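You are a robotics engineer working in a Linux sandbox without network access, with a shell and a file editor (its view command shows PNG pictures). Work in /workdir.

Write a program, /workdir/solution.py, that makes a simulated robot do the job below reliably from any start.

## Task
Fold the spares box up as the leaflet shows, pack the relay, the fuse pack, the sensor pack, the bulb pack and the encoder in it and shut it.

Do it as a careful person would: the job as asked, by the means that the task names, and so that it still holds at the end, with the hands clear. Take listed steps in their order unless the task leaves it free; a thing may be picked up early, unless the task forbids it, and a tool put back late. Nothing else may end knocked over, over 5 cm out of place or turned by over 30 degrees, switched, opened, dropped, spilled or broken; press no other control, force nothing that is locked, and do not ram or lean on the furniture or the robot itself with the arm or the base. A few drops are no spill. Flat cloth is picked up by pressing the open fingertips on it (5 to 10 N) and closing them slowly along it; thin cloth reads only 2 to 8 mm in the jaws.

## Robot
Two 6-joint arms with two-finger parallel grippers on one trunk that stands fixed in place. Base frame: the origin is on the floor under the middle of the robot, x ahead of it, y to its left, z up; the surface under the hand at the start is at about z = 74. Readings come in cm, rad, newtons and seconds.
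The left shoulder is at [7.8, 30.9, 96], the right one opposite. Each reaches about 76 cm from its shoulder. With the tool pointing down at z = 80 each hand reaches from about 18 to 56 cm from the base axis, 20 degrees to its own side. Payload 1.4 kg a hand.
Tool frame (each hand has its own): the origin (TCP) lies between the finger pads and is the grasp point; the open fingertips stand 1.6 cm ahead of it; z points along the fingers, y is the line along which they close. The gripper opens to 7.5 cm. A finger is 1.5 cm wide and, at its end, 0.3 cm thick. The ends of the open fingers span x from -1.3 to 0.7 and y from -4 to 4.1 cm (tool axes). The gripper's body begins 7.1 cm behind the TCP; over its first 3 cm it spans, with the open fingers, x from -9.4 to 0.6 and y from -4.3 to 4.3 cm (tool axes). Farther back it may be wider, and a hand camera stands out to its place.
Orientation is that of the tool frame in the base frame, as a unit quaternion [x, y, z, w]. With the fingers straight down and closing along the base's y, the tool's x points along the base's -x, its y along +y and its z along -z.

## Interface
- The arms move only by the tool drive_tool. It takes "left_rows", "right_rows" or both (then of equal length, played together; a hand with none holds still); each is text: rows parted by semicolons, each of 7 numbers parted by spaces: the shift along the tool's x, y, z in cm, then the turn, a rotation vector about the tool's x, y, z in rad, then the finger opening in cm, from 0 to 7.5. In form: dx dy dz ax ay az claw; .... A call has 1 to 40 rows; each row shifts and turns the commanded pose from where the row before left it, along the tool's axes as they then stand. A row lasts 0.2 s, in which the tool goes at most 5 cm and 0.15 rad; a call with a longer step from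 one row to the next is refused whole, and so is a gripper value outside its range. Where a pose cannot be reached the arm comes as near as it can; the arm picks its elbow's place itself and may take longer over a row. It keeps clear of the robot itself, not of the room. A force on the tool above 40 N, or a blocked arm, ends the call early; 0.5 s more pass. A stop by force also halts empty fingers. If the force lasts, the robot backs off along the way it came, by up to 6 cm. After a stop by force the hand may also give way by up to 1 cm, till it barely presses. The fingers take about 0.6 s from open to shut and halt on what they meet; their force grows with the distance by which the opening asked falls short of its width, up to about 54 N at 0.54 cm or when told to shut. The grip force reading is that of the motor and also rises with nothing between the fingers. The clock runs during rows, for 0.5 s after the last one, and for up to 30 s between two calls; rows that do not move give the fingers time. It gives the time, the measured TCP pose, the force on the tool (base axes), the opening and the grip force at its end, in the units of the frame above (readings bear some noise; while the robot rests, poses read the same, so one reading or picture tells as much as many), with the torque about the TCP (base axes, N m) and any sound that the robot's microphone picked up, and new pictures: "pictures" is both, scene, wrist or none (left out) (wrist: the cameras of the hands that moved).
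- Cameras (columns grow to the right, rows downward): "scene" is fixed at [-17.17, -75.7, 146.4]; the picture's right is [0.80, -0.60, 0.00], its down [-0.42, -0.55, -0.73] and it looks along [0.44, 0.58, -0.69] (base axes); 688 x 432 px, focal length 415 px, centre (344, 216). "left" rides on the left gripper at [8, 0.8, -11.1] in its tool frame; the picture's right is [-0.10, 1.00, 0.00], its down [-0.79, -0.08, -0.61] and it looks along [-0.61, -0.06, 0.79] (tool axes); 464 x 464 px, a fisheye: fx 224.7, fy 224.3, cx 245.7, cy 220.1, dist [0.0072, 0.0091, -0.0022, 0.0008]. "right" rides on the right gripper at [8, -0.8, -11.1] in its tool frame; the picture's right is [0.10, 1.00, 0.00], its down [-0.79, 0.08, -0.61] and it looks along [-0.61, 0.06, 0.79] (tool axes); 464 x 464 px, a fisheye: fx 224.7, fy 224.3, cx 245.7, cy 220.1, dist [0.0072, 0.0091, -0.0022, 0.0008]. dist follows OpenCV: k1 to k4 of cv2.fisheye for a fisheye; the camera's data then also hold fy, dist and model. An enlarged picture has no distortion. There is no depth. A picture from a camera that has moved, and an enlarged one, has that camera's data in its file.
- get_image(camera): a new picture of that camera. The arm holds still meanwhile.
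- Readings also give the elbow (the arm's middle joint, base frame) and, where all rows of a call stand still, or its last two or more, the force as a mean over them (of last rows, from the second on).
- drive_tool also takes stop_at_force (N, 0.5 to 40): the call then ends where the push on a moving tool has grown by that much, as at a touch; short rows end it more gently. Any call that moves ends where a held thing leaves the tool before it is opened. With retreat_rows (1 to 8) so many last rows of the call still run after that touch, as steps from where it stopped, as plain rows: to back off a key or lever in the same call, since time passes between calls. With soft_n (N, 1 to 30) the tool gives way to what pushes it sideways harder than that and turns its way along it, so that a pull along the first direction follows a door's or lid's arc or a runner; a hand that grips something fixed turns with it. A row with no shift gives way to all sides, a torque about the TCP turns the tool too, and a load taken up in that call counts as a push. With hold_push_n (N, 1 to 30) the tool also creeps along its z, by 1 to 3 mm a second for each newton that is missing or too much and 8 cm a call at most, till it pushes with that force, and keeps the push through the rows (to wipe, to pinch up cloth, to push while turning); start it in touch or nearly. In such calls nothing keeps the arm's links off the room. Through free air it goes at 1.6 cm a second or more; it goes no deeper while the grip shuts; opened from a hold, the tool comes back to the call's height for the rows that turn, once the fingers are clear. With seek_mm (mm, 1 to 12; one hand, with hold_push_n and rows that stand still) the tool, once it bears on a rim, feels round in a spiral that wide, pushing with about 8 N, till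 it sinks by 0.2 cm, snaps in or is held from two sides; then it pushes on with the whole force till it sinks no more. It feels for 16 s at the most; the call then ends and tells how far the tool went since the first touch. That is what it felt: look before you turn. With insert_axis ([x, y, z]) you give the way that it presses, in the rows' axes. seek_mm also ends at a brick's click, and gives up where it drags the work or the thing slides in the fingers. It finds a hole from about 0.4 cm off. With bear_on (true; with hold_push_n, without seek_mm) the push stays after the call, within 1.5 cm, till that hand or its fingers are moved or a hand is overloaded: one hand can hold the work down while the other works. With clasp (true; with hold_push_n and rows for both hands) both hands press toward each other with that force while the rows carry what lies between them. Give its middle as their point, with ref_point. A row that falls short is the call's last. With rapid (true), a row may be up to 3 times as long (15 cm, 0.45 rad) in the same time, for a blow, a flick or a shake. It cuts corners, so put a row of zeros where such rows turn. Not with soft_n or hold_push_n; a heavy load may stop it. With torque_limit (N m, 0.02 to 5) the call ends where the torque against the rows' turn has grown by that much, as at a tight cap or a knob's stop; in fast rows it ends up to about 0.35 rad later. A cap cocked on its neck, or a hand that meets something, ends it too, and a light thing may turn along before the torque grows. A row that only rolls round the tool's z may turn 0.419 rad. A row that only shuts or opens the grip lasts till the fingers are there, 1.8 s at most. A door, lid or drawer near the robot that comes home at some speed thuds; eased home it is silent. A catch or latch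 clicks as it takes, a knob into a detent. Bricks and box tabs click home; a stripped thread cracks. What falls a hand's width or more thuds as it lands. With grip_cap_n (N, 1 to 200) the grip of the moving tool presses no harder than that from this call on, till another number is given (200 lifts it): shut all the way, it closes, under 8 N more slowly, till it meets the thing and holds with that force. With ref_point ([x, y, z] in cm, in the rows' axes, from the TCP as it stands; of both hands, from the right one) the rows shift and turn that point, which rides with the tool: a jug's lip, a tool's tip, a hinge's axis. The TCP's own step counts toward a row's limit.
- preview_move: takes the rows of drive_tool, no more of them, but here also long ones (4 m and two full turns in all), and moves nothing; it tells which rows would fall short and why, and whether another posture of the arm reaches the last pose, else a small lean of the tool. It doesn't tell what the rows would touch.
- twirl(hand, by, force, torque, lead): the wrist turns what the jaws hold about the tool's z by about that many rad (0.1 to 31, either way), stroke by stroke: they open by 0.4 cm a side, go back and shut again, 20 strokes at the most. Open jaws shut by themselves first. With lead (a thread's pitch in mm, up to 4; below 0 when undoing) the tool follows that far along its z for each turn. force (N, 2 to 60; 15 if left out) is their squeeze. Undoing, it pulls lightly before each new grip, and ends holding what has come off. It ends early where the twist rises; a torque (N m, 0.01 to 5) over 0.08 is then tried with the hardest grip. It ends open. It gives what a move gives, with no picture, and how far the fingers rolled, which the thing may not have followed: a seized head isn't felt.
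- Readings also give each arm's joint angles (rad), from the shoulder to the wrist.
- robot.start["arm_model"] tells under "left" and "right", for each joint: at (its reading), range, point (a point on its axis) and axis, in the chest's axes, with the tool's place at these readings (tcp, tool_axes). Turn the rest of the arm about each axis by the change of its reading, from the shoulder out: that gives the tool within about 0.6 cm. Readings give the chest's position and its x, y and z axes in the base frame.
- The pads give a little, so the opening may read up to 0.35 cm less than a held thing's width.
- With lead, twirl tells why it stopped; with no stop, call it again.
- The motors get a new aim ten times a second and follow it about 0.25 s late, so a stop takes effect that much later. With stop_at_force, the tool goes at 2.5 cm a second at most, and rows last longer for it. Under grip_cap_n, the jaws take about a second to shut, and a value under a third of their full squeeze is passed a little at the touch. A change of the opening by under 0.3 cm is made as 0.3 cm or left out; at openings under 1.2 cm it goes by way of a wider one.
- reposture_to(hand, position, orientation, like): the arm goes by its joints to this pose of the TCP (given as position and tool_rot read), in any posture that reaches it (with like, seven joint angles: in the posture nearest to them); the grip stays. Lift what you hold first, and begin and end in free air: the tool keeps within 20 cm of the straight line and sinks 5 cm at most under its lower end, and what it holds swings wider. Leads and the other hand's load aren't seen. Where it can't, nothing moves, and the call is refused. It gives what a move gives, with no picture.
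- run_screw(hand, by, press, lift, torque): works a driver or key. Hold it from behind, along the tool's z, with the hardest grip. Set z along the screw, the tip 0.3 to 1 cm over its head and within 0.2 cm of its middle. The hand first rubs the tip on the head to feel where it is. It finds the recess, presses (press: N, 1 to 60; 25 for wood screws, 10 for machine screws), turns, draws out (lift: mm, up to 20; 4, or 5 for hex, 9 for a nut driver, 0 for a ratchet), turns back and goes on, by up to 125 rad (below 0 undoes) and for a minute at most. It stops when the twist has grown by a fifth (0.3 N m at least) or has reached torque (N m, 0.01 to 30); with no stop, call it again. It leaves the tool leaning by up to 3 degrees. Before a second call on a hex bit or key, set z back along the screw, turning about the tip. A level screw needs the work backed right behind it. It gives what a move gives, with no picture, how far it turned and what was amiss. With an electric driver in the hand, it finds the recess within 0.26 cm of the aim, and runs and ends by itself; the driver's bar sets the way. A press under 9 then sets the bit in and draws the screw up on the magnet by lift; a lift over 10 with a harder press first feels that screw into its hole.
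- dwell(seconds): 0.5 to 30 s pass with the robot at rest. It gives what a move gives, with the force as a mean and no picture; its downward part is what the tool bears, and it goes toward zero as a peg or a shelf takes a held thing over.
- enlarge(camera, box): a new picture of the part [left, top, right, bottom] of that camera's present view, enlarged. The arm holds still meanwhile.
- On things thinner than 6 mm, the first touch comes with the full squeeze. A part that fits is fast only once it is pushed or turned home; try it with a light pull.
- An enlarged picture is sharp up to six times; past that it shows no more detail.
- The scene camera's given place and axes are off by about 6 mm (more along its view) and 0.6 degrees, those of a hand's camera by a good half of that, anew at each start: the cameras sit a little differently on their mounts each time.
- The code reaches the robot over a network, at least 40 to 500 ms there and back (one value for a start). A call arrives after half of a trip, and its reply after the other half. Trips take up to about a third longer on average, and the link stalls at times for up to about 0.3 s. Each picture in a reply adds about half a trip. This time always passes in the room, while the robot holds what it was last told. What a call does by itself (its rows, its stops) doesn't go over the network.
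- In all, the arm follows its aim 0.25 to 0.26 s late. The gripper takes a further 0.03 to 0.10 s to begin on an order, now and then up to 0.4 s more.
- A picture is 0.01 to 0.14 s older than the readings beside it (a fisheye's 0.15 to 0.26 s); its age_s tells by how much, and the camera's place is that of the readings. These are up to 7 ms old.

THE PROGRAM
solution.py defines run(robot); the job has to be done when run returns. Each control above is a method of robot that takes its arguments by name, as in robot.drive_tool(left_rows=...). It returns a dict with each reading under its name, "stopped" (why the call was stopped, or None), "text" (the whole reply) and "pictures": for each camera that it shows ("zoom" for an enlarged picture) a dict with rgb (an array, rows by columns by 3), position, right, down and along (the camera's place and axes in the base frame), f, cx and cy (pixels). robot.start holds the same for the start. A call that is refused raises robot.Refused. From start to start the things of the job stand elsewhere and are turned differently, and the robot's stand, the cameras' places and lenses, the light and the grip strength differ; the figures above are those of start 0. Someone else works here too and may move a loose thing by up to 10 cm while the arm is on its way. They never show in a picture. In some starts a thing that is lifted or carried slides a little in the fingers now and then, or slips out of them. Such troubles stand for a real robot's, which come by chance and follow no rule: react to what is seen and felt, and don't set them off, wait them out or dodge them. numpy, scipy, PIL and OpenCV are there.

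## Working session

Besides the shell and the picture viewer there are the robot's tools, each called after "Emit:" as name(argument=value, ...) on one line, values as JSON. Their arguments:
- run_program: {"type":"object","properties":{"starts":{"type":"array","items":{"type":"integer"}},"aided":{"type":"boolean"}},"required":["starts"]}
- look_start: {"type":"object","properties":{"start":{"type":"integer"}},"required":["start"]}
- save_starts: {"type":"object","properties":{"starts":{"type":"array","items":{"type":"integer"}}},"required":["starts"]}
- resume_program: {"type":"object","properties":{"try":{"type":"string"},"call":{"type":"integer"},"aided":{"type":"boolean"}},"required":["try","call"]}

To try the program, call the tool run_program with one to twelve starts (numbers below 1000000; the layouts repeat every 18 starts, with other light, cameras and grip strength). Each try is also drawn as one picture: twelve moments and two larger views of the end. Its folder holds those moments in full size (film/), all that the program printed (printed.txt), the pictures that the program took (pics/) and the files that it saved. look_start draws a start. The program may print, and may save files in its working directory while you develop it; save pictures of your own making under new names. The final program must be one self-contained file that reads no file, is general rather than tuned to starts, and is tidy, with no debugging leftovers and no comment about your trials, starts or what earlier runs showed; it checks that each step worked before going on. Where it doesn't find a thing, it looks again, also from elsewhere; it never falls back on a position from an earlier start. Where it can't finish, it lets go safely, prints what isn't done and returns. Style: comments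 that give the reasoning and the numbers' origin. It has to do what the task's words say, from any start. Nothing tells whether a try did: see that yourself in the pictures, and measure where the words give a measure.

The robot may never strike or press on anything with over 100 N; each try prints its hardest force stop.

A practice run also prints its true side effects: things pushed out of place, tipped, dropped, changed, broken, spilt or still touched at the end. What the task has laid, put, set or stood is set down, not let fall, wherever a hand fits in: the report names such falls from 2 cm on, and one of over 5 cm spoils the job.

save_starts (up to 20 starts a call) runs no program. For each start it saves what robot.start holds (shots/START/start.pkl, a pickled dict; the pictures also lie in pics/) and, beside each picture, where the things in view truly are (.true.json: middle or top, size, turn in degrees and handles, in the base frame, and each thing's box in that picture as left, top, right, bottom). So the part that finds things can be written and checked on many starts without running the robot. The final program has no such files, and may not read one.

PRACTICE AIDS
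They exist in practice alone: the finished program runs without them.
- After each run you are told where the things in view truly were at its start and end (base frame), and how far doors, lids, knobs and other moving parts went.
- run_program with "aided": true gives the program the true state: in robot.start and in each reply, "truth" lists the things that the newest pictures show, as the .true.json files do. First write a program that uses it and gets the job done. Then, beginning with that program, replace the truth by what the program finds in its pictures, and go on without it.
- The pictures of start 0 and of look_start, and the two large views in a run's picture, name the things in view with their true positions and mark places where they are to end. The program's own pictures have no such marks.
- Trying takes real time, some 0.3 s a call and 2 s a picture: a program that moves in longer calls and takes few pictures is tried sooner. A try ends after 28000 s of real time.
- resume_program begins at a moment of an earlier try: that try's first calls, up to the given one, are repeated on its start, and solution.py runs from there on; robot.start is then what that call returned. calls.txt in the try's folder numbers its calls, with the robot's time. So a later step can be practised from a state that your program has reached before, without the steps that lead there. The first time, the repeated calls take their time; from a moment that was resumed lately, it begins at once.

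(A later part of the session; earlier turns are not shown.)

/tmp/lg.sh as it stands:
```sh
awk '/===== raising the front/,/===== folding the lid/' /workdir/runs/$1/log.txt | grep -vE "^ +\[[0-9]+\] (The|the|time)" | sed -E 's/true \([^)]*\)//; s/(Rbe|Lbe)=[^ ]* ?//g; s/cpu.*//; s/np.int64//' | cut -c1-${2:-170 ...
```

```bash
cd /workdir; /tmp/lg.sh 058_start15 200| head -90
```

```text
===== raising the front wall and locking it over the ears
('Fold', 'top', 1, 49, 'left', 1, -30) None cost 4.8
  look[397 949s] l ok d [-0.01 -0.   -0.14] -0.0 at [ 34.3 -16.8] 144  Rside=76/76 Rfe=81/82 Lside=34/31? Lfe=78/78 
     edge 6.90: in [-0.48  0.49  0.14] out [ 6.11  0.55 -0.  ] tilt -1.0 op 6.60 g8 F [-5  4 26]
     bent: in [-0.54 -0.72  0.33] out [ 3.32 -0.61  4.04] tilt 44.6 op 5.35 g0 F [ 1  4 25]
  look[408 983s] l ok d [ 1.06 -0.53  0.17] 0.2 at [ 33.7 -15.7] 145  top=4/5 inner=1/-1 Rside=76/82 Rfe=80/86 Lside=32/31? Lfe=78/78 
('Fold', 'top', 1, 49, 'left', 1, -30) None cost 4.3
     edge 6.90: in [-0.4   0.69 -0.15] out [ 5.84  0.74 -0.28] tilt -1.0 op 6.24 g10 F [-5  3 26]
     bent: in [-0.39 -0.15 -0.17] out [ 3.11 -0.25  3.04] tilt 42.0 op 4.75 g0 F [ 5  9 30]
  look[420 1016s] l ok d [1.01 0.39 0.02] 0.5 at [ 32.7 -15.5] 145  top=5/8 inner=4/-1 Rside=76/82 Rfe=80/86 Lside=31/31? Lfe=79/78 
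('Fold', 'top', 1, 42, 'left', 1, -15) None cost 4.1
  look[422 1019s] l ok d [ 0.11 -0.03 -0.04] -0.0 at [ 32.6 -15.4] 145  top=5/8 inner=4/-1 Rside=77/82 Rfe=80/86 Lside=30/31? Lfe=78/78 
     edge 6.90: in [-0.8   0.44 -0.11] out [ 5.87  0.47 -0.27] tilt -1.3 op 6.67 g9 F [-4  2 28]
     bent: in [-0.58  0.48  0.18] out [3.24 0.45 3.59] tilt 41.7 op 5.12 g7 F [ 1  0 26]
  look[433 1053s] l ok d [ 0.08 -0.27 -0.06] 0.0 at [ 32.7 -15.1] 145  top=11/22 inner=14/1 Rside=79/82 Rfe=81/86 Lside=30/31? Lfe=78/77 
   FAILED the hands can't get to the box
  look[438 1075s] l ok d [ 0.06  0.2  -0.01] -0.2 at [ 32.5 -15.2] 145  front=2/-0 top=10/22 inner=12/1 Rside=81/82 Rfe=82/86 Lside=30/31 Lfe=77/77 
   FAILED the hands can't get to the box
  look[443 1095s] l ok d [0.03 0.07 0.06] -0.2 at [ 32.5 -15.3] 145  front=1/-0 top=11/22 inner=12/1 Rside=82/82 Rfe=82/86 Lside=30/31 Lfe=77/77 
   FAILED the hands can't get to the box
  look[448 1115s] l ok d [ 0.01  0.02 -0.01] 0.1 at [ 32.4 -15.3] 145  top=11/22 inner=12/1 Rside=82/82 Rfe=83/86 Lside=30/31 Lfe=76/77 
   FAILED the hands can't get to the box
  look[453 1133s] l ok d [-0.04 -0.07  0.04] -0.0 at [ 32.5 -15.3] 145  top=12/22 inner=12/1 Rside=82/82 Rfe=84/86 Lside=30/31 Lfe=76/77 
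   FAILED the hands can't get to the box
  look[458 1154s] l ok d [-0.03 -0.01 -0.03] 0.1 at [ 32.5 -15.3] 145  top=12/22 inner=12/1 Rside=82/82 Rfe=84/86 Lside=30/31 Lfe=76/77 
   FAILED the hands can't get to the box
  look[463 1175s] l ok d [0.06 0.03 0.01] -0.2 at [ 32.5 -15.3] 145  top=11/22 inner=13/1 Rside=82/82 Rfe=84/86 Lside=30/31 Lfe=77/77 
   FAILED the hands can't get to the box
  look[468 1195s] l ok d [-0.04 -0.02  0.  ] 0.1 at [ 32.5 -15.3] 145  top=11/22 inner=12/1 Rside=82/82 Rfe=84/86 Lside=30/31 Lfe=77/77 
   FAILED the hands can't get to the box
Traceback (most recent call last):
  File "solution.py", line 2459, in run
    proceed(job,k,LAST);print('ALL DONE');builtins.print('ALL DONE',job.hands.clicks)
    ~~~~~~~^^^^^^^^^^^^
  File "solution.py", line 2449, in proceed
    step()
    ~~~~^^
  File "solution.py", line 2076, in close_front
    self.until(lambda: self.box["front"] >= 80 and (hands.clicks >= 2 or len(presses) > 5), once, review, 8)
    ~~~~~~~~~~^^^^^^^^^^^^^^^^^^^^^^^^^^^^^^^^^^^^^^^^^^^^^^^^^^^^^^^^^^^^^^^^^^^^^^^^^^^^^^^^^^^^^^^^^^^^^^
  File "solution.py", line 1594, in until
    step()
    ~~~~^^
  File "solution.py", line 2063, in once
    self.roll()
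    ~~~~~~~~~^^
  File "solution.py", line 2000, in roll
    self.plan(*choices)
    ~~~~~~~~~^^^^^^^^^^
  File "solution.py", line 1720, in plan
    raise Failed("the hands can't get to the box")
<run_path>.Failed: the hands can't get to the box

END 1218s
```

```bash
cd /workdir; awk '/===== turning/,/===== raising the front/' runs/058_start15/log.txt | sed -E 's/true \([^)]*\)//; s/cpu.*//; s/np.int64//' | cut -c1-210 | grep -vE "^carry|seen off|width|put off"; sed -n '/def grips/,/^    def /p' src/i_plan.py
```

```text
===== turning the ears in
('Poke', 'left back ear', 'right', 0, 0.33, 1) ('Press', (4, -4, 0.15), 'left', 30, 0, -45) cost 6.0
  look[173 429s] l ok d [-0.4   0.17  0.06] -0.1 at [ 35.5 -28.3] 144  Rside=81/82 Lside=86/85 Lfe=-3/-8? Lbe=-0/-8 
     holder at [ 4.51 -4.06 -0.28]
  look[177 436s] r ok d [ 0.36  0.02 -0.1 ] 0.1 at [ 35.2 -28.1] 144  Rside=81/82 Lside=85/85 Lfe=-3/-8? Lbe=-1/-8 
    goal 9 at 9 lag -0.0 off [ 0.13  0.04 -1.04] fw -0.0 op 0.0 g0
    goal 45 at 45 lag -0.4 off [ 0.47 -0.23 -0.84] fw -0.5 op 0.0 g0
    goal 81 at 81 lag -0.4 off [ 0.07 -0.36 -0.5 ] fw -1.0 op 0.0 g0
    goal 117 at 117 lag -0.6 off [-0.58 -0.36  0.06] fw -1.7 op 0.0 g0
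    goal 150 at 150 lag -0.6 off [-0.47 -0.28 -0.12] fw -2.3 op 0.0 g0
  look[192 471s] r ok d [-0.26 -0.12 -0.01] -0.1 at [ 35.5 -28.2] 144  Rside=82/82 Lside=78/76 Lfe=-4/-8 Lbe=88/89 
  plan: here None there 6.8 ('Poke', 'right front ear', 'left', 150, 0, 1)
draw ('Hold', 'right side', 'right', -3, 1, 0, 0.0, 2.2, (0), 0) [ 41.  -12.5] 152
  look[228 547s] r ok d [ 0.18 -0.5   0.03] -0.2 at [ 35.6 -27.7] 144  Rside=82/82 Lside=78/76 Lfe=-4/-8? Lbe=89/89 
  look[237 560s] r ok d [ 0.06  0.06 -0.02] -0.4 at [ 40.9 -12.6] 152  Rside=83/82 Lside=78/76? Lfe=-4/-8? Lbe=89/89 
('Poke', 'right front ear', 'left', 150, 0, 1) ('Press', (-4, 4, 0.15), 'right', 0, 0, 45) cost 3.5
  look[241 570s] r ok d [-0.35  0.24 -0.12] -0.0 at [ 41. -13.] 152  Rside=83/82 Lside=78/76 Lfe=-4/-8? Lbe=89/89 
     holder at [-4.1   4.07 -0.1 ]
  look[246 577s] l ok d [ 0.02  0.03 -0.02] 0.2 at [ 41. -13.] 152  Rside=80/82 Lside=78/76 Lfe=-4/-8? Lbe=90/89 
    goal 9 at 9 lag -0.2 off [-0.12 -0.03  0.26] fw -0.2 op 0.0 g44
    goal 45 at 45 lag -0.0 off [0.13 0.14 0.15] fw -0.2 op 0.0 g44
    goal 81 at 78 lag 0.2 off [ 0.16 -0.19  0.1 ] fw 0.0 op 0.0 g44
    goal 114 at 114 lag -0.5 off [0.32 0.42 0.27] fw -0.6 op 0.0 g44
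    goal 150 at 150 lag -0.4 off [ 0.3   0.03 -0.89] fw -1.0 op 0.0 g44
  look[261 611s] r ok d [0.27 0.12 0.14] -0.2 at [ 40.7 -13. ] 151  Rside=78/77 Rfe=90/86 Lside=77/76 Lfe=-5/-8 Lbe=89/89 
('Poke', 'right back ear', 'right', -60, 0, 0.35) ('Press', (4, -4, 0.15), 'left', 15, -32, 0) cost 6.6
  look[265 626s] l ok d [-0.19 -0.   -0.02] 0.1 at [ 40.9 -13.1] 152  Rside=77/77 Rfe=89/86 Lside=77/76 Lfe=-5/-8? Lbe=90/89? 
     holder at [ 4.34 -4.21 -0.12]
  look[269 632s] r ok d [ 0.08 -0.55  0.1 ] 0.1 at [ 41.1 -12.5] 152  Rside=77/77 Rfe=89/86 Lside=77/76 Lfe=-6/-8? Lbe=88/89? 
    goal 9 at 9 lag -0.0 off [-0.09  0.1  -0.25] fw -0.0 op 0.0 g44
    goal 45 at 45 lag 0.1 off [ 0.    0.05 -0.3 ] fw 0.1 op 0.0 g44
    goal 81 at 81 lag -0.5 off [ 0.15 -0.48  0.16] fw -0.5 op 0.0 g44
    goal 117 at 117 lag -0.3 off [-0.05 -0.36  0.16] fw -0.8 op 0.0 g44
    goal 150 at 150 lag -0.4 off [ 0.48 -0.09  0.11] fw -1.3 op 0.0 g44
  look[282 666s] r ok d [ 0.55  0.28 -0.07] 1.1 at [ 40.5 -12.5] 153  Rside=75/74 Rfe=88/83 Rbe=90/91 Lside=77/76 Lfe=-7/-8? Lbe=88/89 
  plan: here None there 6.9 ('Poke', 'left front ear', 'right', 0, 1, 1)
   FAILED a finger has landed on the relay
draw ('Hold', 'right side', 'right', -3, 1, 0, 0.0, 2.2, (0), 0) [ 33.5 -15. ] 145
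  look[311 725s] r ok d [-0.39 -0.06  0.03] -2.6 at [ 40.8 -12.6] 150  Rside=73/67 Rfe=88/83 Rbe=90/91 Lside=77/76? Lfe=-7/-8? Lbe=88/89 
  look[322 738s] r ok d [-0.4   0.27 -0.09] 0.8 at [ 34.  -15.5] 146  Rside=77/82 Rfe=88/83 Rbe=91/91 Lside=78/76 Lfe=-7/-8? Lbe=87/89 
('Poke', 'left front ear', 'right', 0, 1, 1) ('Press', (4, -4, 0.15), 'left', 42, 0, 45) cost 5.8
  look[327 754s] l ok d [-0.05  0.58  0.08] -1.1 at [ 33.7 -16. ] 145  Rside=80/82 Rfe=88/83 Rbe=91/91 Lside=78/76 Lfe=-8/-8 Lbe=87/89 
     holder at [ 4.6  -4.14 -0.17]
  look[330 760s] r ok d [ 0.11  0.01 -0.08] 0.2 at [ 33.6 -15.9] 145  Rside=80/78 Rfe=86/83 Rbe=91/91 Lside=77/76 Lfe=-8/-8 Lbe=87/89? 
    goal 9 at 9 lag -2.2 off [ 2.38  1.49 -1.31] fw -2.6 op 0.0 g42
    goal 45 at 45 lag -0.4 off [ 1.13 -0.07 -1.91] fw -3.1 op 0.0 g41
    goal 81 at 81 lag -0.3 off [ 0.84  0.19 -1.49] fw -3.4 op 0.0 g42
    goal 117 at 117 lag -0.1 off [ 0.52  0.18 -1.22] fw -3.5 op 0.0 g42
    goal 150 at 150 lag -0.0 off [ 0.35  0.16 -1.2 ] fw -3.5 op 0.0 g42
  look[345 800s] r ok d [-0.21 -0.15  0.1 ] -0.0 at [ 33.9 -15.9] 145  Rside=78/76 Rfe=86/83 Rbe=90/91 Lside=34/30 Lfe=-4/-2 Lbe=88/89 
   FAILED the left front ear does not stay in
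  look[347 805s] r ok d [ 0.2  -0.02 -0.05] 0.4 at [ 33.8 -15.8] 145  Rside=77/76 Rfe=86/83 Rbe=90/91 Lside=34/30 Lfe=-4/-2 Lbe=89/89 
('Poke', 'left front ear', 'right', 0, 1, 1) ('Press', (4, -4, 0.15), 'left', 30, -16, 90) cost 7.4
  look[351 819s] l ok d [-0.11  0.2   0.  ] -0.3 at [ 33.7 -16. ] 145  Rside=77/76 Rfe=85/83 Rbe=90/91 Lside=32/30 Lfe=-4/-2 Lbe=89/89? 
     holder at [ 4.7  -4.02 -0.11]
  look[354 825s] r ok d [ 0.    0.16 -0.05] -0.1 at [ 33.6 -16.2] 145  Rside=77/76 Rfe=84/83 Rbe=90/90 Lside=31/30 Lfe=-4/-2 Lbe=89/89? 
    goal 9 at -12 lag 1.4 off [-1.51  0.51 -0.24] fw 1.7 op 0.0 g44
    goal 24 at 24 lag -0.3 off [-0.15  1.16 -0.25] fw 1.4 op 0.0 g44
    goal 60 at 60 lag -1.1 off [-0.24  1.68 -1.22] fw 0.0 op 0.0 g44
    goal 96 at 96 lag -0.7 off [-1.05  0.61 -0.85] fw -0.9 op 0.0 g44
    goal 132 at 132 lag -0.7 off [-1.02 -0.1  -0.53] fw -1.7 op 0.0 g44
    goal 150 at 150 lag -0.6 off [-0.75 -0.24 -0.34] fw -2.4 op 0.0 g43
  look[370 866s] r ok d [-0.68  0.02  0.08] -0.5 at [ 34.2 -16.6] 144  Rside=77/76 Rfe=84/83 Rbe=90/90? Lside=36/30 Lfe=-4/-2 Lbe=90/89 
   FAILED the left front ear does not stay in
  look[372 871s] r ok d [ 0.21 -0.02 -0.04] 0.3 at [ 34.  -16.4] 145  Rside=77/76 Rfe=84/83 Rbe=90/90 Lside=35/30 Lfe=-4/-2 Lbe=90/89 
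('Poke', 'left front ear', 'right', 0, 1, 0.35) ('Press', (4, 0, 0.15), 'left', 30, -16, 90) cost 8.7
  look[376 890s] l ok d [-0.03  0.1  -0.02] -0.3 at [ 34.  -16.5] 144  Rside=78/76 Rfe=82/83 Rbe=90/90 Lside=32/30 Lfe=-4/-2 Lbe=90/89? 
     holder at [ 4.73 -0.29 -0.09]
  look[379 896s] r ok d [-0.2   0.02 -0.01] -0.2 at [ 34.1 -16.7] 144  Rside=78/76 Rfe=82/83 Rbe=90/90 Lside=32/30 Lfe=-4/-2 Lbe=90/89? 
    goal 9 at 9 lag -0.9 off [ 0.96 -0.8   0.42] fw -1.1 op 0.0 g44
    goal 45 at 45 lag -1.1 off [ 1.68  0.47 -1.24] fw -2.5 op 0.0 g44
    goal 81 at 81 lag -0.1 off [ 0.67  0.11 -1.14] fw -2.6 op 0.0 g44
    goal 117 at 117 lag -0.2 off [ 0.54  0.31 -0.88] fw -2.9 op 0.0 g43
    goal 150 at 150 lag 0.1 off [ 0.39  0.01 -0.62] fw -2.7 op 0.0 g44
  look[394 937s] r ok d [-0.18  0.02  0.06] 0.2 at [ 34.3 -16.8] 144  Rside=78/76 Rfe=82/82 Rbe=90/90 Lside=35/31 Lfe=79/78 Lbe=90/89 
CK 394 s3 937s
   
===== raising the front wall and locking it over the ears
    def grips(self, walls=SIDES, force=0.0, height=2.2, stations=(-3, 0, 3), sway=0):
        # The locked front leaves a side 3 degrees of play, and one that is left leaning in would catch the lid's wing.
        box = self.hands.box
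        return combinations(Hold, name=[n for n in walls if box[n] > 50], hand=HANDS, station=stations, sign=[1, -1],
                            lean=range(-36, 37, 12), force=[force], height=[height], slant=[4 * (box["front"] >= 80)], sway=[sway])

    def sweep(self, goal):
```

```bash
cd /workdir; /tmp/lg.sh 058_start31 | grep -vE "goal|swayed|righted| up:|under:" | sed -E 's/(Rside|Lside|Lfe)=[^ ]* ?//g' | head -64
```

```text
===== raising the front wall and locking it over the ears
FORCED {'top': (38, 100)}
  plan: here None there 3.6 ('Fold', 'top', 1, 49, 'right', 1, -15)
draw ('Hold', 'right side', 'right', 3, -1, 0, 0.0, 2.2, (0), 0) [ 42.5 -17.5] -152
  look[264 677s] r ok d [-0.06 -0.08  0.01] 0.3 at [ 36.4 -14.9] -145  Rfe=102/99 
  look[273 689s] r ok d [-0.18  0.34 -0.01] -0.2 at [ 42.7 -17.6] -152  Rfe=101/99 
('Fold', 'top', 1, 49, 'right', 1, -15) None cost 2.8
  look[275 694s] r ok d [ 0.1  -0.08 -0.08] 0.4 at [ 42.5 -17.6] -152  Rfe=100/99 
     edge 6.90: in [-0.81  0.72 -0.32] out [ 5.74  0.75 -0.53] tilt -1.8 op 6.56 g11 F [-1 -2 28]
     bent: in [-0.52  0.37 -0.04] out [3.01 0.33 3.74] tilt 46.9 op 5.17 g3 F [ 0  4 22]
  look[285 728s] r ok d [0.25 0.56 0.05] 0.3 at [ 42.6 -18.2] -152  top=15/20 inner=10/1 Rfe=99/98 
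('Fold', 'top', 1, 49, 'right', 1, -15) None cost 2.0
     edge 6.90: in [-2.15  0.6  -0.3 ] out [ 4.7   0.6  -0.48] tilt -1.5 op 6.85 g9 F [-2  2 25]
     bent: in [-2.    0.4  -0.16] out [2.32 0.39 2.95] tilt 35.7 op 5.32 g8 F [-1  1 28]
  look[297 762s] r ok d [ 0.14 -0.14 -0.02] 0.1 at [ 42.4 -18.1] -151  top=24/33 inner=17/4 Rfe=99/98 
  plan: here None there 3.0 ('Hoist', 2, 'left', 1, 0)
draw ('Hold', 'right side', 'right', 3, -1, 0, 0.0, 2.2, (0), 0) [ 41. -15.] -159
  look[299 773s] r ok d [0.   0.12 0.07] -0.3 at [ 42.4 -18.2] -152  top=24/33 inner=17/4? Rfe=99/98 
  look[308 785s] r ok d [-0.03 -0.15  0.04] 0.0 at [ 40.9 -14.8] -159  top=24/33 inner=17/4? Rfe=99/98 
('Hoist', 2, 'left', 1, 0) ('Hold', 'right side', 'right', 0, -1, -24, 18.0, 2.2, (0), 11) cost 2.4
  look[311 792s] r ok d [0.01 0.09 0.01] 0.0 at [ 40.9 -14.9] -159  top=24/33 inner=18/4 Rfe=99/98 
  look[317 800s] l ok d [ 0.13 -0.19 -0.14] -0.2 at [ 40.7 -14.8] -159  top=24/33 inner=17/4 Rfe=99/98 
     gripped: in [ 7.02 -0.15  2.17] out [ 7.15 -0.15  2.02] tilt -50.0 op 0.20 g52 F [-1  2  3]
     swung: in [-0.04 -0.15  8.46] out [ 0.16 -0.15  8.45] tilt -2.5 op 0.20 g52 F [-5 10  2]
  look[332 835s] r ok d [-0.12  0.19  0.14] 0.5 at [ 40.9 -14.9] -159  front=41/36 top=17/33 inner=16/1 Rfe=97/98 
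  plan: here None there 4.5 ('Roll', 0, -50, 'left', 1, 0)
draw ('Hold', 'right side', 'right', 3, -1, 0, 0.0, 2.2, (0), 0) [ 38.  -12.5] -159
  look[334 848s] r ok d [ 0.07  0.32 -0.05] -0.4 at [ 40.9 -15.2] -159  front=41/36 top=17/33 inner=16/1 Rfe=98/98 
  look[344 860s] r ok d [-0.01 -0.07 -0.01] 0.0 at [ 37.9 -12.4] -159  front=41/37 top=17/33 inner=16/1 Rfe=98/98 
('Roll', 0, -50, 'left', 1, 0) ('Hold', 'right side', 'right', 3, 1, -36, 18.0, 2.2, (0), 11) cost 3.9
straighten ('Hold', 'right side', 'right', 3, -1, 0, 0.0, 2.2, (0), 0)
straighten ('Hold', 'left side', 'right', 3, 1, 0, 0.0, 2.2, (0), 0)
  look[352 873s] r ok d [ 0.29 -0.08 -0.01] 0.1 at [ 37.6 -12.5] -159  front=41/37 top=17/33 inner=16/1 Rfe=98/98? 
straighten ('Pinch', 'right front ear', 5, 'right', 1, 0)
  look[361 887s] r ok d [-0.17 -0.12 -0.08] 0.3 at [ 37.7 -12.3] -159  front=41/37 top=17/33 inner=16/1 Rfe=99/98 
('Roll', 0, -50, 'left', 1, 0) ('Hold', 'right side', 'right', 3, 1, -36, 18.0, 2.2, (0), 11) cost 3.7
  look[369 904s] r ok d [ 0.2  -0.07  0.09] -1.0 at [ 37.5 -12.3] -159  front=41/36 top=17/33 inner=16/1 Rfe=89/89 
  look[373 910s] l ok d [ 0.42 -1.14 -0.03] -0.0 at [ 36.7 -11.4] -160  front=42/37 top=17/33 inner=17/1 Rfe=89/89 
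   FAILED the inner wall does not go down
  look[412 962s] r BAD d [0. 0. 0.] -0.0 at [ 36.7 -11.4] -160  front=42/46 top=17/55 inner=17/2 Rfe=89/92 
  look[415 975s] l ok d [0.05 0.64 0.05] -1.0 at [ 36.8 -12. ] -161  front=50/46 top=29/55 inner=33/2 Rfe=89/92 
('Roll', -2, -50, 'left', 1, -15) ('Hold', 'right side', 'right', 3, 1, -36, 18.0, 2.2, (0), 11) cost 4.7
straighten ('Hold', 'left side', 'right', 3, -1, 0, 0.0, 2.2, (0), 0)
  look[418 988s] r ok d [-0.24  0.18 -0.01] 0.2 at [ 37.1 -12.1] -160  front=49/46 top=28/55 inner=32/2 Rfe=89/92? 
('Roll', 2, -50, 'left', -1, 0) ('Hold', 'left side', 'right', 3, -1, 36, 18.0, 2.2, (0), 11) cost 4.9
  look[428 1007s] r ok d [-0.61  0.21  0.06] -1.3 at [ 37.8 -12.1] -162  front=49/46 top=28/55 inner=32/2 Rfe=89/92 
  look[432 1013s] l ok d [ 0.37 -0.59 -0.06] 0.6 at [ 37.2 -11.6] -161  front=48/46 top=28/55 inner=32/2 Rfe=89/92 
   [450] STOP stopped in row 1 (left hand): the arm was blocked; the commanded pose is now the measured one ([-2.2, 2.0, 20.5], [3.1, 0.1, 16.4]) [-0.3, -0.7, 2.9] [1.3, 
   FAILED the left hand was stopped at the front
  look[462 1059s] r ok d [-0.03  0.66  0.06] -0.9 at [ 37.5 -12.2] -162  front=55/51 top=27/55 inner=28/1 Rfe=89/97 
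('Roll', -2, -42, 'left', 1, -15) ('Hold', 'right side', 'right', 3, 1, -36, 18.0, 2.2, (0), 11) cost 4.7
straighten ('Hold', 'right side', 'right', 3, 1, 0, 0.0, 2.2, (0), 0)
  look[464 1065s] r ok d [0.14 0.16 0.  ] 0.1 at [ 37.4 -12.4] -162  front=55/51 top=27/55 inner=28/1 Rfe=89/97 
('Roll', -2, -42, 'left', 1, -15) ('Hold', 'right side', 'right', 3, 1, -36, 18.0, 2.2, (0), 11) cost 4.6
  look[472 1080s] r ok d [ 0.34  0.05 -0.07] 0.1 at [ 37.1 -12.6] -162  front=55/51 top=27/55 inner=28/1 Rfe=89/97 
  look[476 1086s] l ok d [ 0.69 -0.57 -0.03] 0.7 at [ 36.2 -12.3] -161  front=52/51 top=27/55 inner=28/1 Rfe=89/97 
   FAILED the inner wall does not go down
  look[511 1134s] r ok d [-0.4   0.13  0.05] -0.6 at [ 36.7 -12.2] -162  front=57/52 top=30/55 inner=30/3 Rfe=90/94 
('Roll', -2, -50, 'left', -1, -15) ('Hold', 'left side', 'right', 3, -1, 36, 18.0, 2.2, (0), 11) cost 6.4
('Roll', -2, -50, 'left', -1, -15) ('Hold', 'left side', 'right', 3, -1, 36, 18.0, 2.2, (0), 11) cost 6.4
  look[514 1147s] r ok d [-0.22  0.31 -0.02] -0.2 at [ 37.  -12.5] -162  front=57/52 top=30/55 inner=30/3 Rfe=90/94 
  look[519 1155s] l ok d [ 0.55 -0.2  -0.03] 1.5 at [ 36.4 -12.5] -160  front=52/52 top=29/55 inner=30/3 Rfe=90/94 
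   FAILED the inner wall does not go down
  look[553 1205s] r ok d [-0.34  0.27  0.04] -1.9 at [ 36.8 -12.6] -162  front=56/52 top=30/55 inner=28/3 Rfe=90/98 
```

```bash
cd /workdir; /tmp/lg.sh 058_start31 | awk '/look\[373/,/look\[462/' | sed -E 's/(Rside|Lside|Lfe)=[^ ]* ?//g' | cut -c1-130| head -64; for s in 40 48 32 24 63; do echo "## $s"; /tmp/lg.sh 058_start$s | grep -E "FAILED|^\('(Roll|Hoist|Fold|Hold|Seat)|look.* ok .*top=" | sed -E 's/(Rside|Lside|Lfe|Rfe)=[^ ]* ?//g; s/look\[.*\] -?[0-9]+  /   /; s/\) \(.*//' | uniq | cut -c1-60 | awk '/^ +(front|top)/{l=$0;next}{if(l)print l;l="";print}END{print l}' | tr '\n' ';' | sed 's/  */ /g'; echo; done
```

```text
  look[373 910s] l ok d [ 0.42 -1.14 -0.03] -0.0 at [ 36.7 -11.4] -160  front=42/37 top=17/33 inner=17/1 Rfe=89/89 
     swayed: in [0.64 0.85 2.18] out [0.84 0.85 2.15] tilt -10.4 op 0.20 g52 F [ 3 -5 19]
     under: in [5.6  0.12 5.75] out [8.19 0.06 2.58] tilt -50.8 op 4.09 g0 F [-2  2  2]
     up: in [1.   0.12 8.34] out [ 5.28 -0.03  2.93] tilt -51.6 op 6.90 g0 F [-3  3  2]
     righted: in [-0.01  0.76  2.23] out [0.19 0.76 2.23] tilt -1.0 op 0.20 g52 F [ 2 -8 18]
     up: in [-1.43  0.1   8.19] out [2.   0.   4.17] tilt -49.5 op 5.29 g0 F [-4  5  0]
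    goal 55 at 46 lag 0.4 off [0.06 0.18 0.62] fw 0.5 op 4.3 g1
    goal 67 at 58 lag 0.3 off [-0.1   0.18  0.4 ] fw 0.8 op 3.7 g1
    goal 79 at 70 lag 0.4 off [-0.15  0.1   0.44] fw 1.3 op 3.5 g1
    goal 91 at 79 lag 0.5 off [-0.12  0.04  0.49] fw 1.9 op 3.1 g0
    goal 101 at 88 lag 0.6 off [-0.03  0.2   0.58] fw 2.7 op 3.1 g1
    goal 110 at 94 lag 0.7 off [-0.02  0.17  0.64] fw 3.5 op 2.8 g2
    goal 116 at 98 lag 0.8 off [0.05 0.11 0.8 ] fw 4.4 op 2.8 g2
    goal 119 at 119 lag -0.3 off [ 0.04 -0.42 -0.13] fw 4.0 op 3.1 g2
    goal 140 at 119 lag 0.5 off [ 0.03 -0.4   1.33] fw 4.7 op 2.9 g5
    goal 140 at 119 lag 0.5 off [ 0.03 -0.41  1.33] fw 5.3 op 2.9 g5
    goal 140 at 119 lag 0.5 off [ 0.06 -0.46  1.3 ] fw 5.9 op 2.9 g5
    goal 140 at 119 lag 0.5 off [ 0.03 -0.48  1.29] fw 6.4 op 2.9 g5
    goal 140 at 119 lag 0.5 off [ 0.03 -0.48  1.29] fw 7.0 op 2.9 g6
    goal 140 at 119 lag 0.4 off [-0.   -0.5   1.27] fw 7.5 op 2.9 g6
    goal 140 at 119 lag 0.4 off [-0.   -0.5   1.27] fw 8.0 op 2.9 g5
    goal 140 at 119 lag 0.3 off [ 0.06 -0.61  1.16] fw 8.3 op 2.9 g6
    goal 140 at 119 lag 0.2 off [ 0.07 -0.65  1.13] fw 8.6 op 2.9 g6
    goal 140 at 119 lag 0.2 off [ 0.11 -0.73  1.12] fw 8.8 op 2.9 g5
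    goal 140 at 119 lag 0.2 off [ 0.11 -0.72  1.12] fw 9.0 op 2.9 g5
    goal 140 at 119 lag 0.2 off [ 0.11 -0.73  1.12] fw 9.1 op 2.9 g6
    goal 140 at 119 lag 0.1 off [ 0.14 -0.79  1.07] fw 9.2 op 2.9 g6
    goal 140 at 119 lag 0.1 off [ 0.15 -0.8   1.07] fw 9.3 op 2.9 g5
   FAILED the inner wall does not go down
  look[412 962s] r BAD d [0. 0. 0.] -0.0 at [ 36.7 -11.4] -160  front=42/46 top=17/55 inner=17/2 Rfe=89/92 
  look[415 975s] l ok d [0.05 0.64 0.05] -1.0 at [ 36.8 -12. ] -161  front=50/46 top=29/55 inner=33/2 Rfe=89/92 
('Roll', -2, -50, 'left', 1, -15) ('Hold', 'right side', 'right', 3, 1, -36, 18.0, 2.2, (0), 11) cost 4.7
straighten ('Hold', 'left side', 'right', 3, -1, 0, 0.0, 2.2, (0), 0)
  look[418 988s] r ok d [-0.24  0.18 -0.01] 0.2 at [ 37.1 -12.1] -160  front=49/46 top=28/55 inner=32/2 Rfe=89/92? 
('Roll', 2, -50, 'left', -1, 0) ('Hold', 'left side', 'right', 3, -1, 36, 18.0, 2.2, (0), 11) cost 4.9
  look[428 1007s] r ok d [-0.61  0.21  0.06] -1.3 at [ 37.8 -12.1] -162  front=49/46 top=28/55 inner=32/2 Rfe=89/92 
  look[432 1013s] l ok d [ 0.37 -0.59 -0.06] 0.6 at [ 37.2 -11.6] -161  front=48/46 top=28/55 inner=32/2 Rfe=89/92 
     swayed: in [ 0.66 -0.71  1.63] out [ 0.86 -0.71  1.6 ] tilt -9.7 op 0.21 g52 F [-8 -2 18]
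     under: in [2.4  0.16 8.04] out [ 5.63 -0.05  3.71] tilt -53.2 op 5.40 g0 F [-1  2  3]
     up: in [-0.83  0.39  8.46] out [2.6  0.21 3.93] tilt -52.8 op 5.69 g0 F [-3  6  3]
     righted: in [ 0.14 -0.72  1.74] out [ 0.35 -0.72  1.74] tilt 0.4 op 0.21 g52 F [ 6  0 17]
     up: in [-3.6   0.32  8.72] out [-0.57  0.15  5.05] tilt -50.4 op 4.76 g3 F [-6  8  8]
    goal 81 at 60 lag 2.0 off [0.27 1.53 2.22] fw 2.3 op 3.7 g4
    goal 81 at 60 lag 1.8 off [0.3  1.42 2.04] fw 4.5 op 3.7 g4
    goal 81 at 60 lag 1.7 off [0.19 1.33 1.95] fw 6.5 op 3.7 g3
    goal 81 at 60 lag 1.6 off [0.36 1.32 1.8 ] fw 8.4 op 3.7 g4
    goal 81 at 60 lag 1.4 off [0.44 1.23 1.65] fw 10.2 op 3.7 g4
    goal 81 at 60 lag 1.5 off [0.48 1.28 1.73] fw 12.0 op 3.7 g4
    goal 81 at 60 lag 1.5 off [0.39 1.25 1.74] fw 12.0 op 3.7 g4
    goal 81 at 60 lag 1.5 off [0.42 1.18 1.67] fw 12.0 op 3.7 g3
    goal 81 at 60 lag 1.5 off [0.41 1.17 1.67] fw 12.0 op 3.7 g3
    goal 81 at 60 lag 1.5 off [0.41 1.17 1.67] fw 12.0 op 3.7 g3
   [450] STOP stopped in row 1 (left hand): the arm was blocked; the commanded pose is now the measured one ([-2.2, 2.0, 20.5], [3
   FAILED the left hand was stopped at the front
  look[462 1059s] r ok d [-0.03  0.66  0.06] -0.9 at [ 37.5 -12.2] -162  front=55/51 top=27/55 inner=28/1 Rfe=89/97 
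## 40
('Fold', 'top', 1, 42, 'left', 1, -15) None cost 4.7; top=9/13 inner=6/0 ;('Fold', 'top', 1, 42, 'left', 1, -15) None cost 3.9; top=13/20 inner=11/1 ;('Fold', 'top', 1, 42, 'left', 1, -15) None cost 4.0; top=17/28 inner=18/2 ;('Fold', 'top', 1, 42, 'left', 1, -15) None cost 3.7; top=45/63 inner=27/3 ;('Hoist', 2, 'left', 1, -15; top=45/63 inner=27/3 ; FAILED the left hand was stopped at the front; front=15/14 top=38/64 inner=34/3 ;('Hoist', 0, 'left', 1, -30; front=16/14 top=38/64 inner=34/3 ; FAILED the left hand was stopped at the front; front=18/14 top=35/64 inner=31/3 ;('Hoist', 2, 'left', 1, 0; front=33/32 top=30/50 inner=25/0 ;('Roll', -2, -50, 'left', 1, -30; front=34/33 top=30/50 inner=25/0 ;('Roll', -2, -50, 'left', 1, -30; front=63/52 top=56/43 inner=60/63 ; FAILED the front wall springs open; front=49/52 top=56/43 inner=51/63 ;('Roll', 0, -42, 'left', 1, -30; front=90/90 top=90/80 inner=90/99 ;
## 48
('Fold', 'top', 1, 49, 'right', 1, -15) None cost 2.7; top=18/21 inner=11/4 ;('Fold', 'top', 1, 42, 'right', 1, -15) None cost 1.8; top=35/44 inner=22/9 ;('Hoist', 2, 'left', 1, 0; front=46/44 top=20/32 inner=14/1 ;('Roll', -2, -50, 'left', -1, 15; front=46/44 top=20/32 inner=14/1 ;('Roll', -2, -50, 'left', -1, 15; front=93/90 top=90/74 inner=90/105 ;('Hold', 'front', 2, 18.0, 'right', 1, 0) None cost 0.6; front=93/89 top=90/82 inner=90/97 ;
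## 32
('Fold', 'top', 1, 49, 'right', 1, 0) None cost 3.3; top=18/21 inner=7/1? ;('Roll', 0, -50, 'left', 1, -30; top=18/21 inner=6/1 ;('Roll', 0, -50, 'left', 1, -30; top=17/21 inner=5/1 ; FAILED the left hand was stopped at the front; front=60/52 top=43/58 inner=34/23 ;('Roll', 2, -42, 'left', 1, -30; front=56/52 top=43/58 inner=34/23 ;('Roll', 2, -42, 'left', 1, -30; front=92/90 top=90/79 inner=90/100 ;('Hold', 'front', 2, 18.0, 'right', 1, 0) None cost 0.8; front=93/89 top=90/84 inner=90/96 ;
## 24
 FAILED the relay has been moved;('Fold', 'top', 1, 42, 'left', 1, -15) None cost 3.6; top=13/15 inner=7/3 ;('Fold', 'top', 1, 42, 'left', 1, -15) None cost 2.8; top=18/22 inner=9/4 ;('Roll', -2, -50, 'left', 1, -30; top=18/22 inner=9/4 ;('Roll', -2, -50, 'left', 1, -30; front=87/90 top=90/79 inner=90/100 ;('Hold', 'front', 2, 18.0, 'left', 1, 0) None cost 0.9; front=90/89 top=90/84 inner=90/95 ;
## 63
('Fold', 'top', 1, 42, 'left', 1, -15) None cost 3.8; top=13/16 inner=7/2 ;('Fold', 'top', 1, 42, 'left', 1, -15) None cost 3.0; top=20/25 inner=11/4 ;('Roll', 0, -50, 'left', 1, -30; top=19/25 inner=10/4? ;('Roll', -2, -50, 'left', 1, -30; front=90/90 top=90/70 inner=90/108 ;('Hold', 'front', 2, 18.0, 'left', 1, 0) None cost 0.9; front=90/89 top=90/83 inner=90/96 ;
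```

```bash
cd /workdir; sed -n 1,110p src/i_plan.py; for r in runs/057_*; do tail -1 $r/log.txt; done | tr '\n' ' '; ls -la --time-style=full-iso runs/057_start32/log.txt runs/057_start*/ck_*_s1.pkl | head -3;  ls -la --time-style=full-iso runs/058_start*/log.txt
```

```text
# ---------------------------------------------------------------------------------------------------- planning
Plan = namedtuple("Plan", "way holder place cost")


class Planner:
    """Chooses among the ways to do a step, and among the places that the box or an item could be taken to."""
    FOOTING = 4.5                      # a step may shift the box by some cm, so its weight keeps this far from the table's edge

    def __init__(self, hands):
        self.hands, self.spurned = hands, []             # the keys of the ways that have failed

    def blame(self, way):
        """What a way pays for failures: 2 for each of its own, and less for those of ways that differ in some choices."""
        return sum(2 * np.prod([1 if a == b else .2 if isinstance(a, str) else .6 for a, b in zip(key, way.key)])
                   for key in self.spurned if key[0] == way.key[0])

    def costs(self, ways, bases, margin=5):
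        """[way, place]: low for a plain way with stiff postures, far from the joints' stops and near where the arm is;
        infinite if it comes within `margin` degrees of a stop, meets the room, can't push hard enough or would bear on air."""
        table, chunk = np.full((len(ways), len(bases)), np.inf), 1 + 20000 // max(len(bases), 1)
        for h, arm in self.hands.arm.items():
            own = [k for k, way in enumerate(ways) if way.hand == h]
            for some in (np.array(own[k:k + chunk]) for k in range(0, len(own), chunk)):
                poses, stands, force, least = (np.array([getattr(ways[k], name) for k in some]) for name in ("poses", "stands", "force", "least"))
                cost = np.array([ways[k].cost + self.blame(ways[k]) for k in some])
                w, b = np.nonzero((lookup(self.hands.room.inland, apply(bases[:, None], stands[:, None])) > 1).all(-1))
                for key in (1, -2):                      # two key poses rule out most pairs
                    fits = arm.room(arm.solve(bases[b] @ poses[w, key])) > margin
                    w, b = w[fits], b[fits]
                    fits = (self.hands.room.gap(apply((bases[b] @ poses[w, key])[:, None], PALM[:, :3])) > PALM[:, 3]).all(1)
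                    w, b = w[fits], b[fits]
                q = arm.solve(bases[b, None] @ poses[w])
                room, soft = arm.room(q).min(1), arm.softness(q[:, 1:]).max(1)
                total = cost[w] + 10 / np.maximum(room, 4) + (soft * force[w] / 10) ** 2 + .2 * norm(q[:, 0] - self.hands.joints(h))
                table[some[w], b] = np.where((room > margin) & (soft * least[w] < arm.LEAD), total, np.inf)
        return table

    def ranked(self, ways, base, margin=5):
        """The ways that are possible at this place, cheapest first."""
        costs = self.costs(ways, base[None], margin)[:, 0]
        return [ways[k] for k in np.argsort(costs) if costs[k] < np.inf]

    def postures(self, way, base):
        """The way's postures and openings, and its aims too: the robot keeps those off itself, and a push puts them
        some cm aside."""
        arm = self.hands.arm[way.hand]
        q = arm.solve(base @ way.poses)
        return np.vstack([q, q + arm.give(q, -way.force * Z, TIP)]), np.tile(way.openings, 2)

    def gap(self, way, base, litter=NOTHING, box=None):
        """The least room that a way leaves to the room, the litter, the box (at `base` unless given) and the joints' stops."""
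        arm, (q, openings) = self.hands.arm[way.hand], self.postures(way, base)
        cloud = np.vstack([(box or Box(base, self.hands.box.angles)).cloud(way.ignores), litter])
        centres, radii = arm.balls(q, openings)
        return min((to_platform(centres) - radii).min() - 1, (np.minimum(q - arm.low, arm.high - q).min() - .02) * 20,
                   self.hands.clearance(way.hand, q[:len(q) // 2], way.openings, cloud[cloud[:, 2] > TABLE + .6], tips=False).min())

    def mate(self, way, holders, costs, base, litter, spare):
        """The number of the cheapest holder that keeps 1.5 cm from the working arm, and off the panels that it moves.
        Holders that don't fit at this place at all get an infinite cost."""
        arm, fit = self.hands.arm[OTHER[way.hand]], [k for k in np.argsort(costs) if costs[k] < np.inf and holders[k].hand != way.hand]
        centres, radii = self.hands.arm[way.hand].balls(*(part[:way.shared] for part in self.postures(way, base)))
        centres, radii = centres.reshape(-1, 3), np.tile(radii + 1.2 + spare, len(centres))
        gap = lambda c, r, centres, radii: (cdist(c.reshape(-1, 3), centres) - radii).min(1).reshape(c.shape[:-1]) - r
        still = list(itertools.compress(NAMES, ~CARRIES[NAMES.index(way.name)]))
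        swept = np.vstack([Box(base, self.hands.box.angles).bent(angles).cloud(still) for angles in way.sweeps] + [np.zeros(3)])
        for first in range(0, min(len(fit), 600), 100):
            some = np.array(fit[first:first + 100])
            c, r = arm.balls(arm.solve(base @ np.array([holders[k].poses[-1] for k in some])), 0)
            free = gap(c, r, centres, radii).min(1) > 0
            for k in some[free][gap(c[free], r, swept, 0).min(1, initial=np.inf) > 0][:12]:
                if self.gap(holders[k], base, litter) < spare:
                    costs[k] = np.inf
                    continue
                balls = arm.balls(*self.postures(holders[k], base))
                if gap(*balls, centres, radii).min() > 0 and (not way.shared or gap(*balls, swept, 0).min() > 0):
                    return k
        return None

    def choose(self, ways, holders, bases, effort=0, litter=NOTHING, allowed=lambda place: True, spare=.3):
        """The best way and place that leave `spare` cm of room, with a way for the other hand to hold the box if
        `holders` are given."""
        margin = 3 + 7 * spare             # near the end of the reach, a cm moves a joint by some 7 degrees
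        own, second = self.costs(ways, bases, margin) + effort, {}
        rank = own.copy()
        if holders:                        # a sample of the holders tells roughly how well each place can be held
            some = holders[::1 + len(holders) * len(bases) // 200000]
            rough = self.costs(some, bases, margin)
            for h in HANDS:
                rank[[w.hand == h for w in ways]] += rough[[w.hand != h for w in some]].min(0, initial=np.inf)
        budget = 2500
        while budget > 0 and np.isfinite(rank.min(initial=np.inf)):
            w, b = np.unravel_index(rank.argmin(), rank.shape)
            rank[w, b], budget = np.inf, budget - 1
            rank[w] += .05                 # so that one hopeless way, or place, doesn't use up all the tries
            rank[:, b] += .02
            if self.gap(ways[w], bases[b], litter) < spare:
                continue
            if not allowed(b):
                rank[:, b] = np.inf
                continue
            if not holders:
                return Plan(ways[w], None, b, own[w, b])
            if b not in second:
                second[b] = self.costs(holders, bases[b:b + 1], margin)[:, 0]
            k = self.mate(ways[w], holders, second[b], bases[b], litter, spare)
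            if k is not None:
                return Plan(ways[w], holders[k], b, own[w, b] + second[b][k])
END 2084s END 1643s END 1757s END 1200s END 1933s END 1867s END 1354s END 1490s END 1086s END 1956s END 1951s END 1807s -rw-r--r-- 1 agent agent 2349854 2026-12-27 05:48:06.191952712 +0000 runs/057_start20/ck_50_s1.pkl
-rw-r--r-- 1 agent agent 2349626 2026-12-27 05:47:33.526710579 +0000 runs/057_start26/ck_40_s1.pkl
-rw-r--r-- 1 agent agent 2349563 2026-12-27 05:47:18.706626720 +0000 runs/057_start29/ck_41_s1.pkl
-rw-r--r-- 1 agent agent 36611 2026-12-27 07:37:12.251658736 +0000 runs/058_start13/log.txt
-rw-r--r-- 1 agent agent 18358 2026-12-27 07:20:51.055702800 +0000 runs/058_start15/log.txt
-rw-r--r-- 1 agent agent 15589 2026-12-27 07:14:42.003719374 +0000 runs/058_start24/log.txt
-rw-r--r-- 1 agent agent 38309 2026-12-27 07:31:39.047673699 +0000 runs/058_start31/log.txt
-rw-r--r-- 1 agent agent 21946 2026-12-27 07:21:16.199701671 +0000 runs/058_start32/log.txt
-rw-r--r-- 1 agent agent 24309 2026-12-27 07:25:24.303690529 +0000 runs/058_start40/log.txt
-rw-r--r-- 1 agent agent 16551 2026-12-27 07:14:25.147720131 +0000 runs/058_start48/log.txt
-rw-r--r-- 1 agent agent 14902 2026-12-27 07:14:02.359721154 +0000 runs/058_start63/log.txt
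```

```bash
cd /workdir; ls; ls src tools; wc -l src/*.py; cat build.sh; cat tools/ed.py
```

```text
build.sh
dev
dev2
dev3
old
pics
runs
shots
solution.py
src
src_048
src_049
src_050
src_053
src_054
src_057
src_058
src_old
start0
tools
src:
a_geom.py
b_arm.py
c_box.py
d_see.py
e_room.py
f_hands.py
g_survey.py
h_ways.py
i_plan.py
j_job.py
k_main.py

tools:
b1.py
cal.py
cal2.py
ck.py
col.py
coll.py
common.py
d1.py
d2.py
d3.py
dl.sh
drift.py
dry.py
dry2.py
ed.py
f1.py
f2.py
folds.py
fric.py
geo0.py
i1.py
i2.py
i3.py
k1.npy
k1.py
l.sh
l1.py
l2.py
l3.py
l4.py
l5.py
lk.py
log.sh
m.sh
maps.py
plan_view.py
rolls.py
rolls2.py
sh.py
stiff.py
t1.py
t10.py
t11.py
t12.py
t14.py
t15.py
t16.py
t17.py
t18.py
t2.py
t3.py
t4.py
t5.py
t6.py
t9.py
top.py
why.py
   113 src/a_geom.py
   120 src/b_arm.py
   111 src/c_box.py
   241 src/d_see.py
   132 src/e_room.py
   248 src/f_hands.py
    83 src/g_survey.py
   311 src/h_ways.py
   209 src/i_plan.py
   770 src/j_job.py
    14 src/k_main.py
  2352 total
#!/bin/bash
cd /workdir; cat src/*.py "$@" > solution.py; python3 -c "import ast;ast.parse(open('solution.py').read())"
def sub(f,a,b):
    f='/workdir/src/'+f;s=open(f).read();assert s.count(a)>=1,(f,a[:60]);open(f,'w').write(s.replace(a,b))
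def between(f,a,b,new):
    f='/workdir/src/'+f;s=open(f).read();i=s.index(a);j=s.index(b,i);open(f,'w').write(s[:i]+new+s[j:])
```

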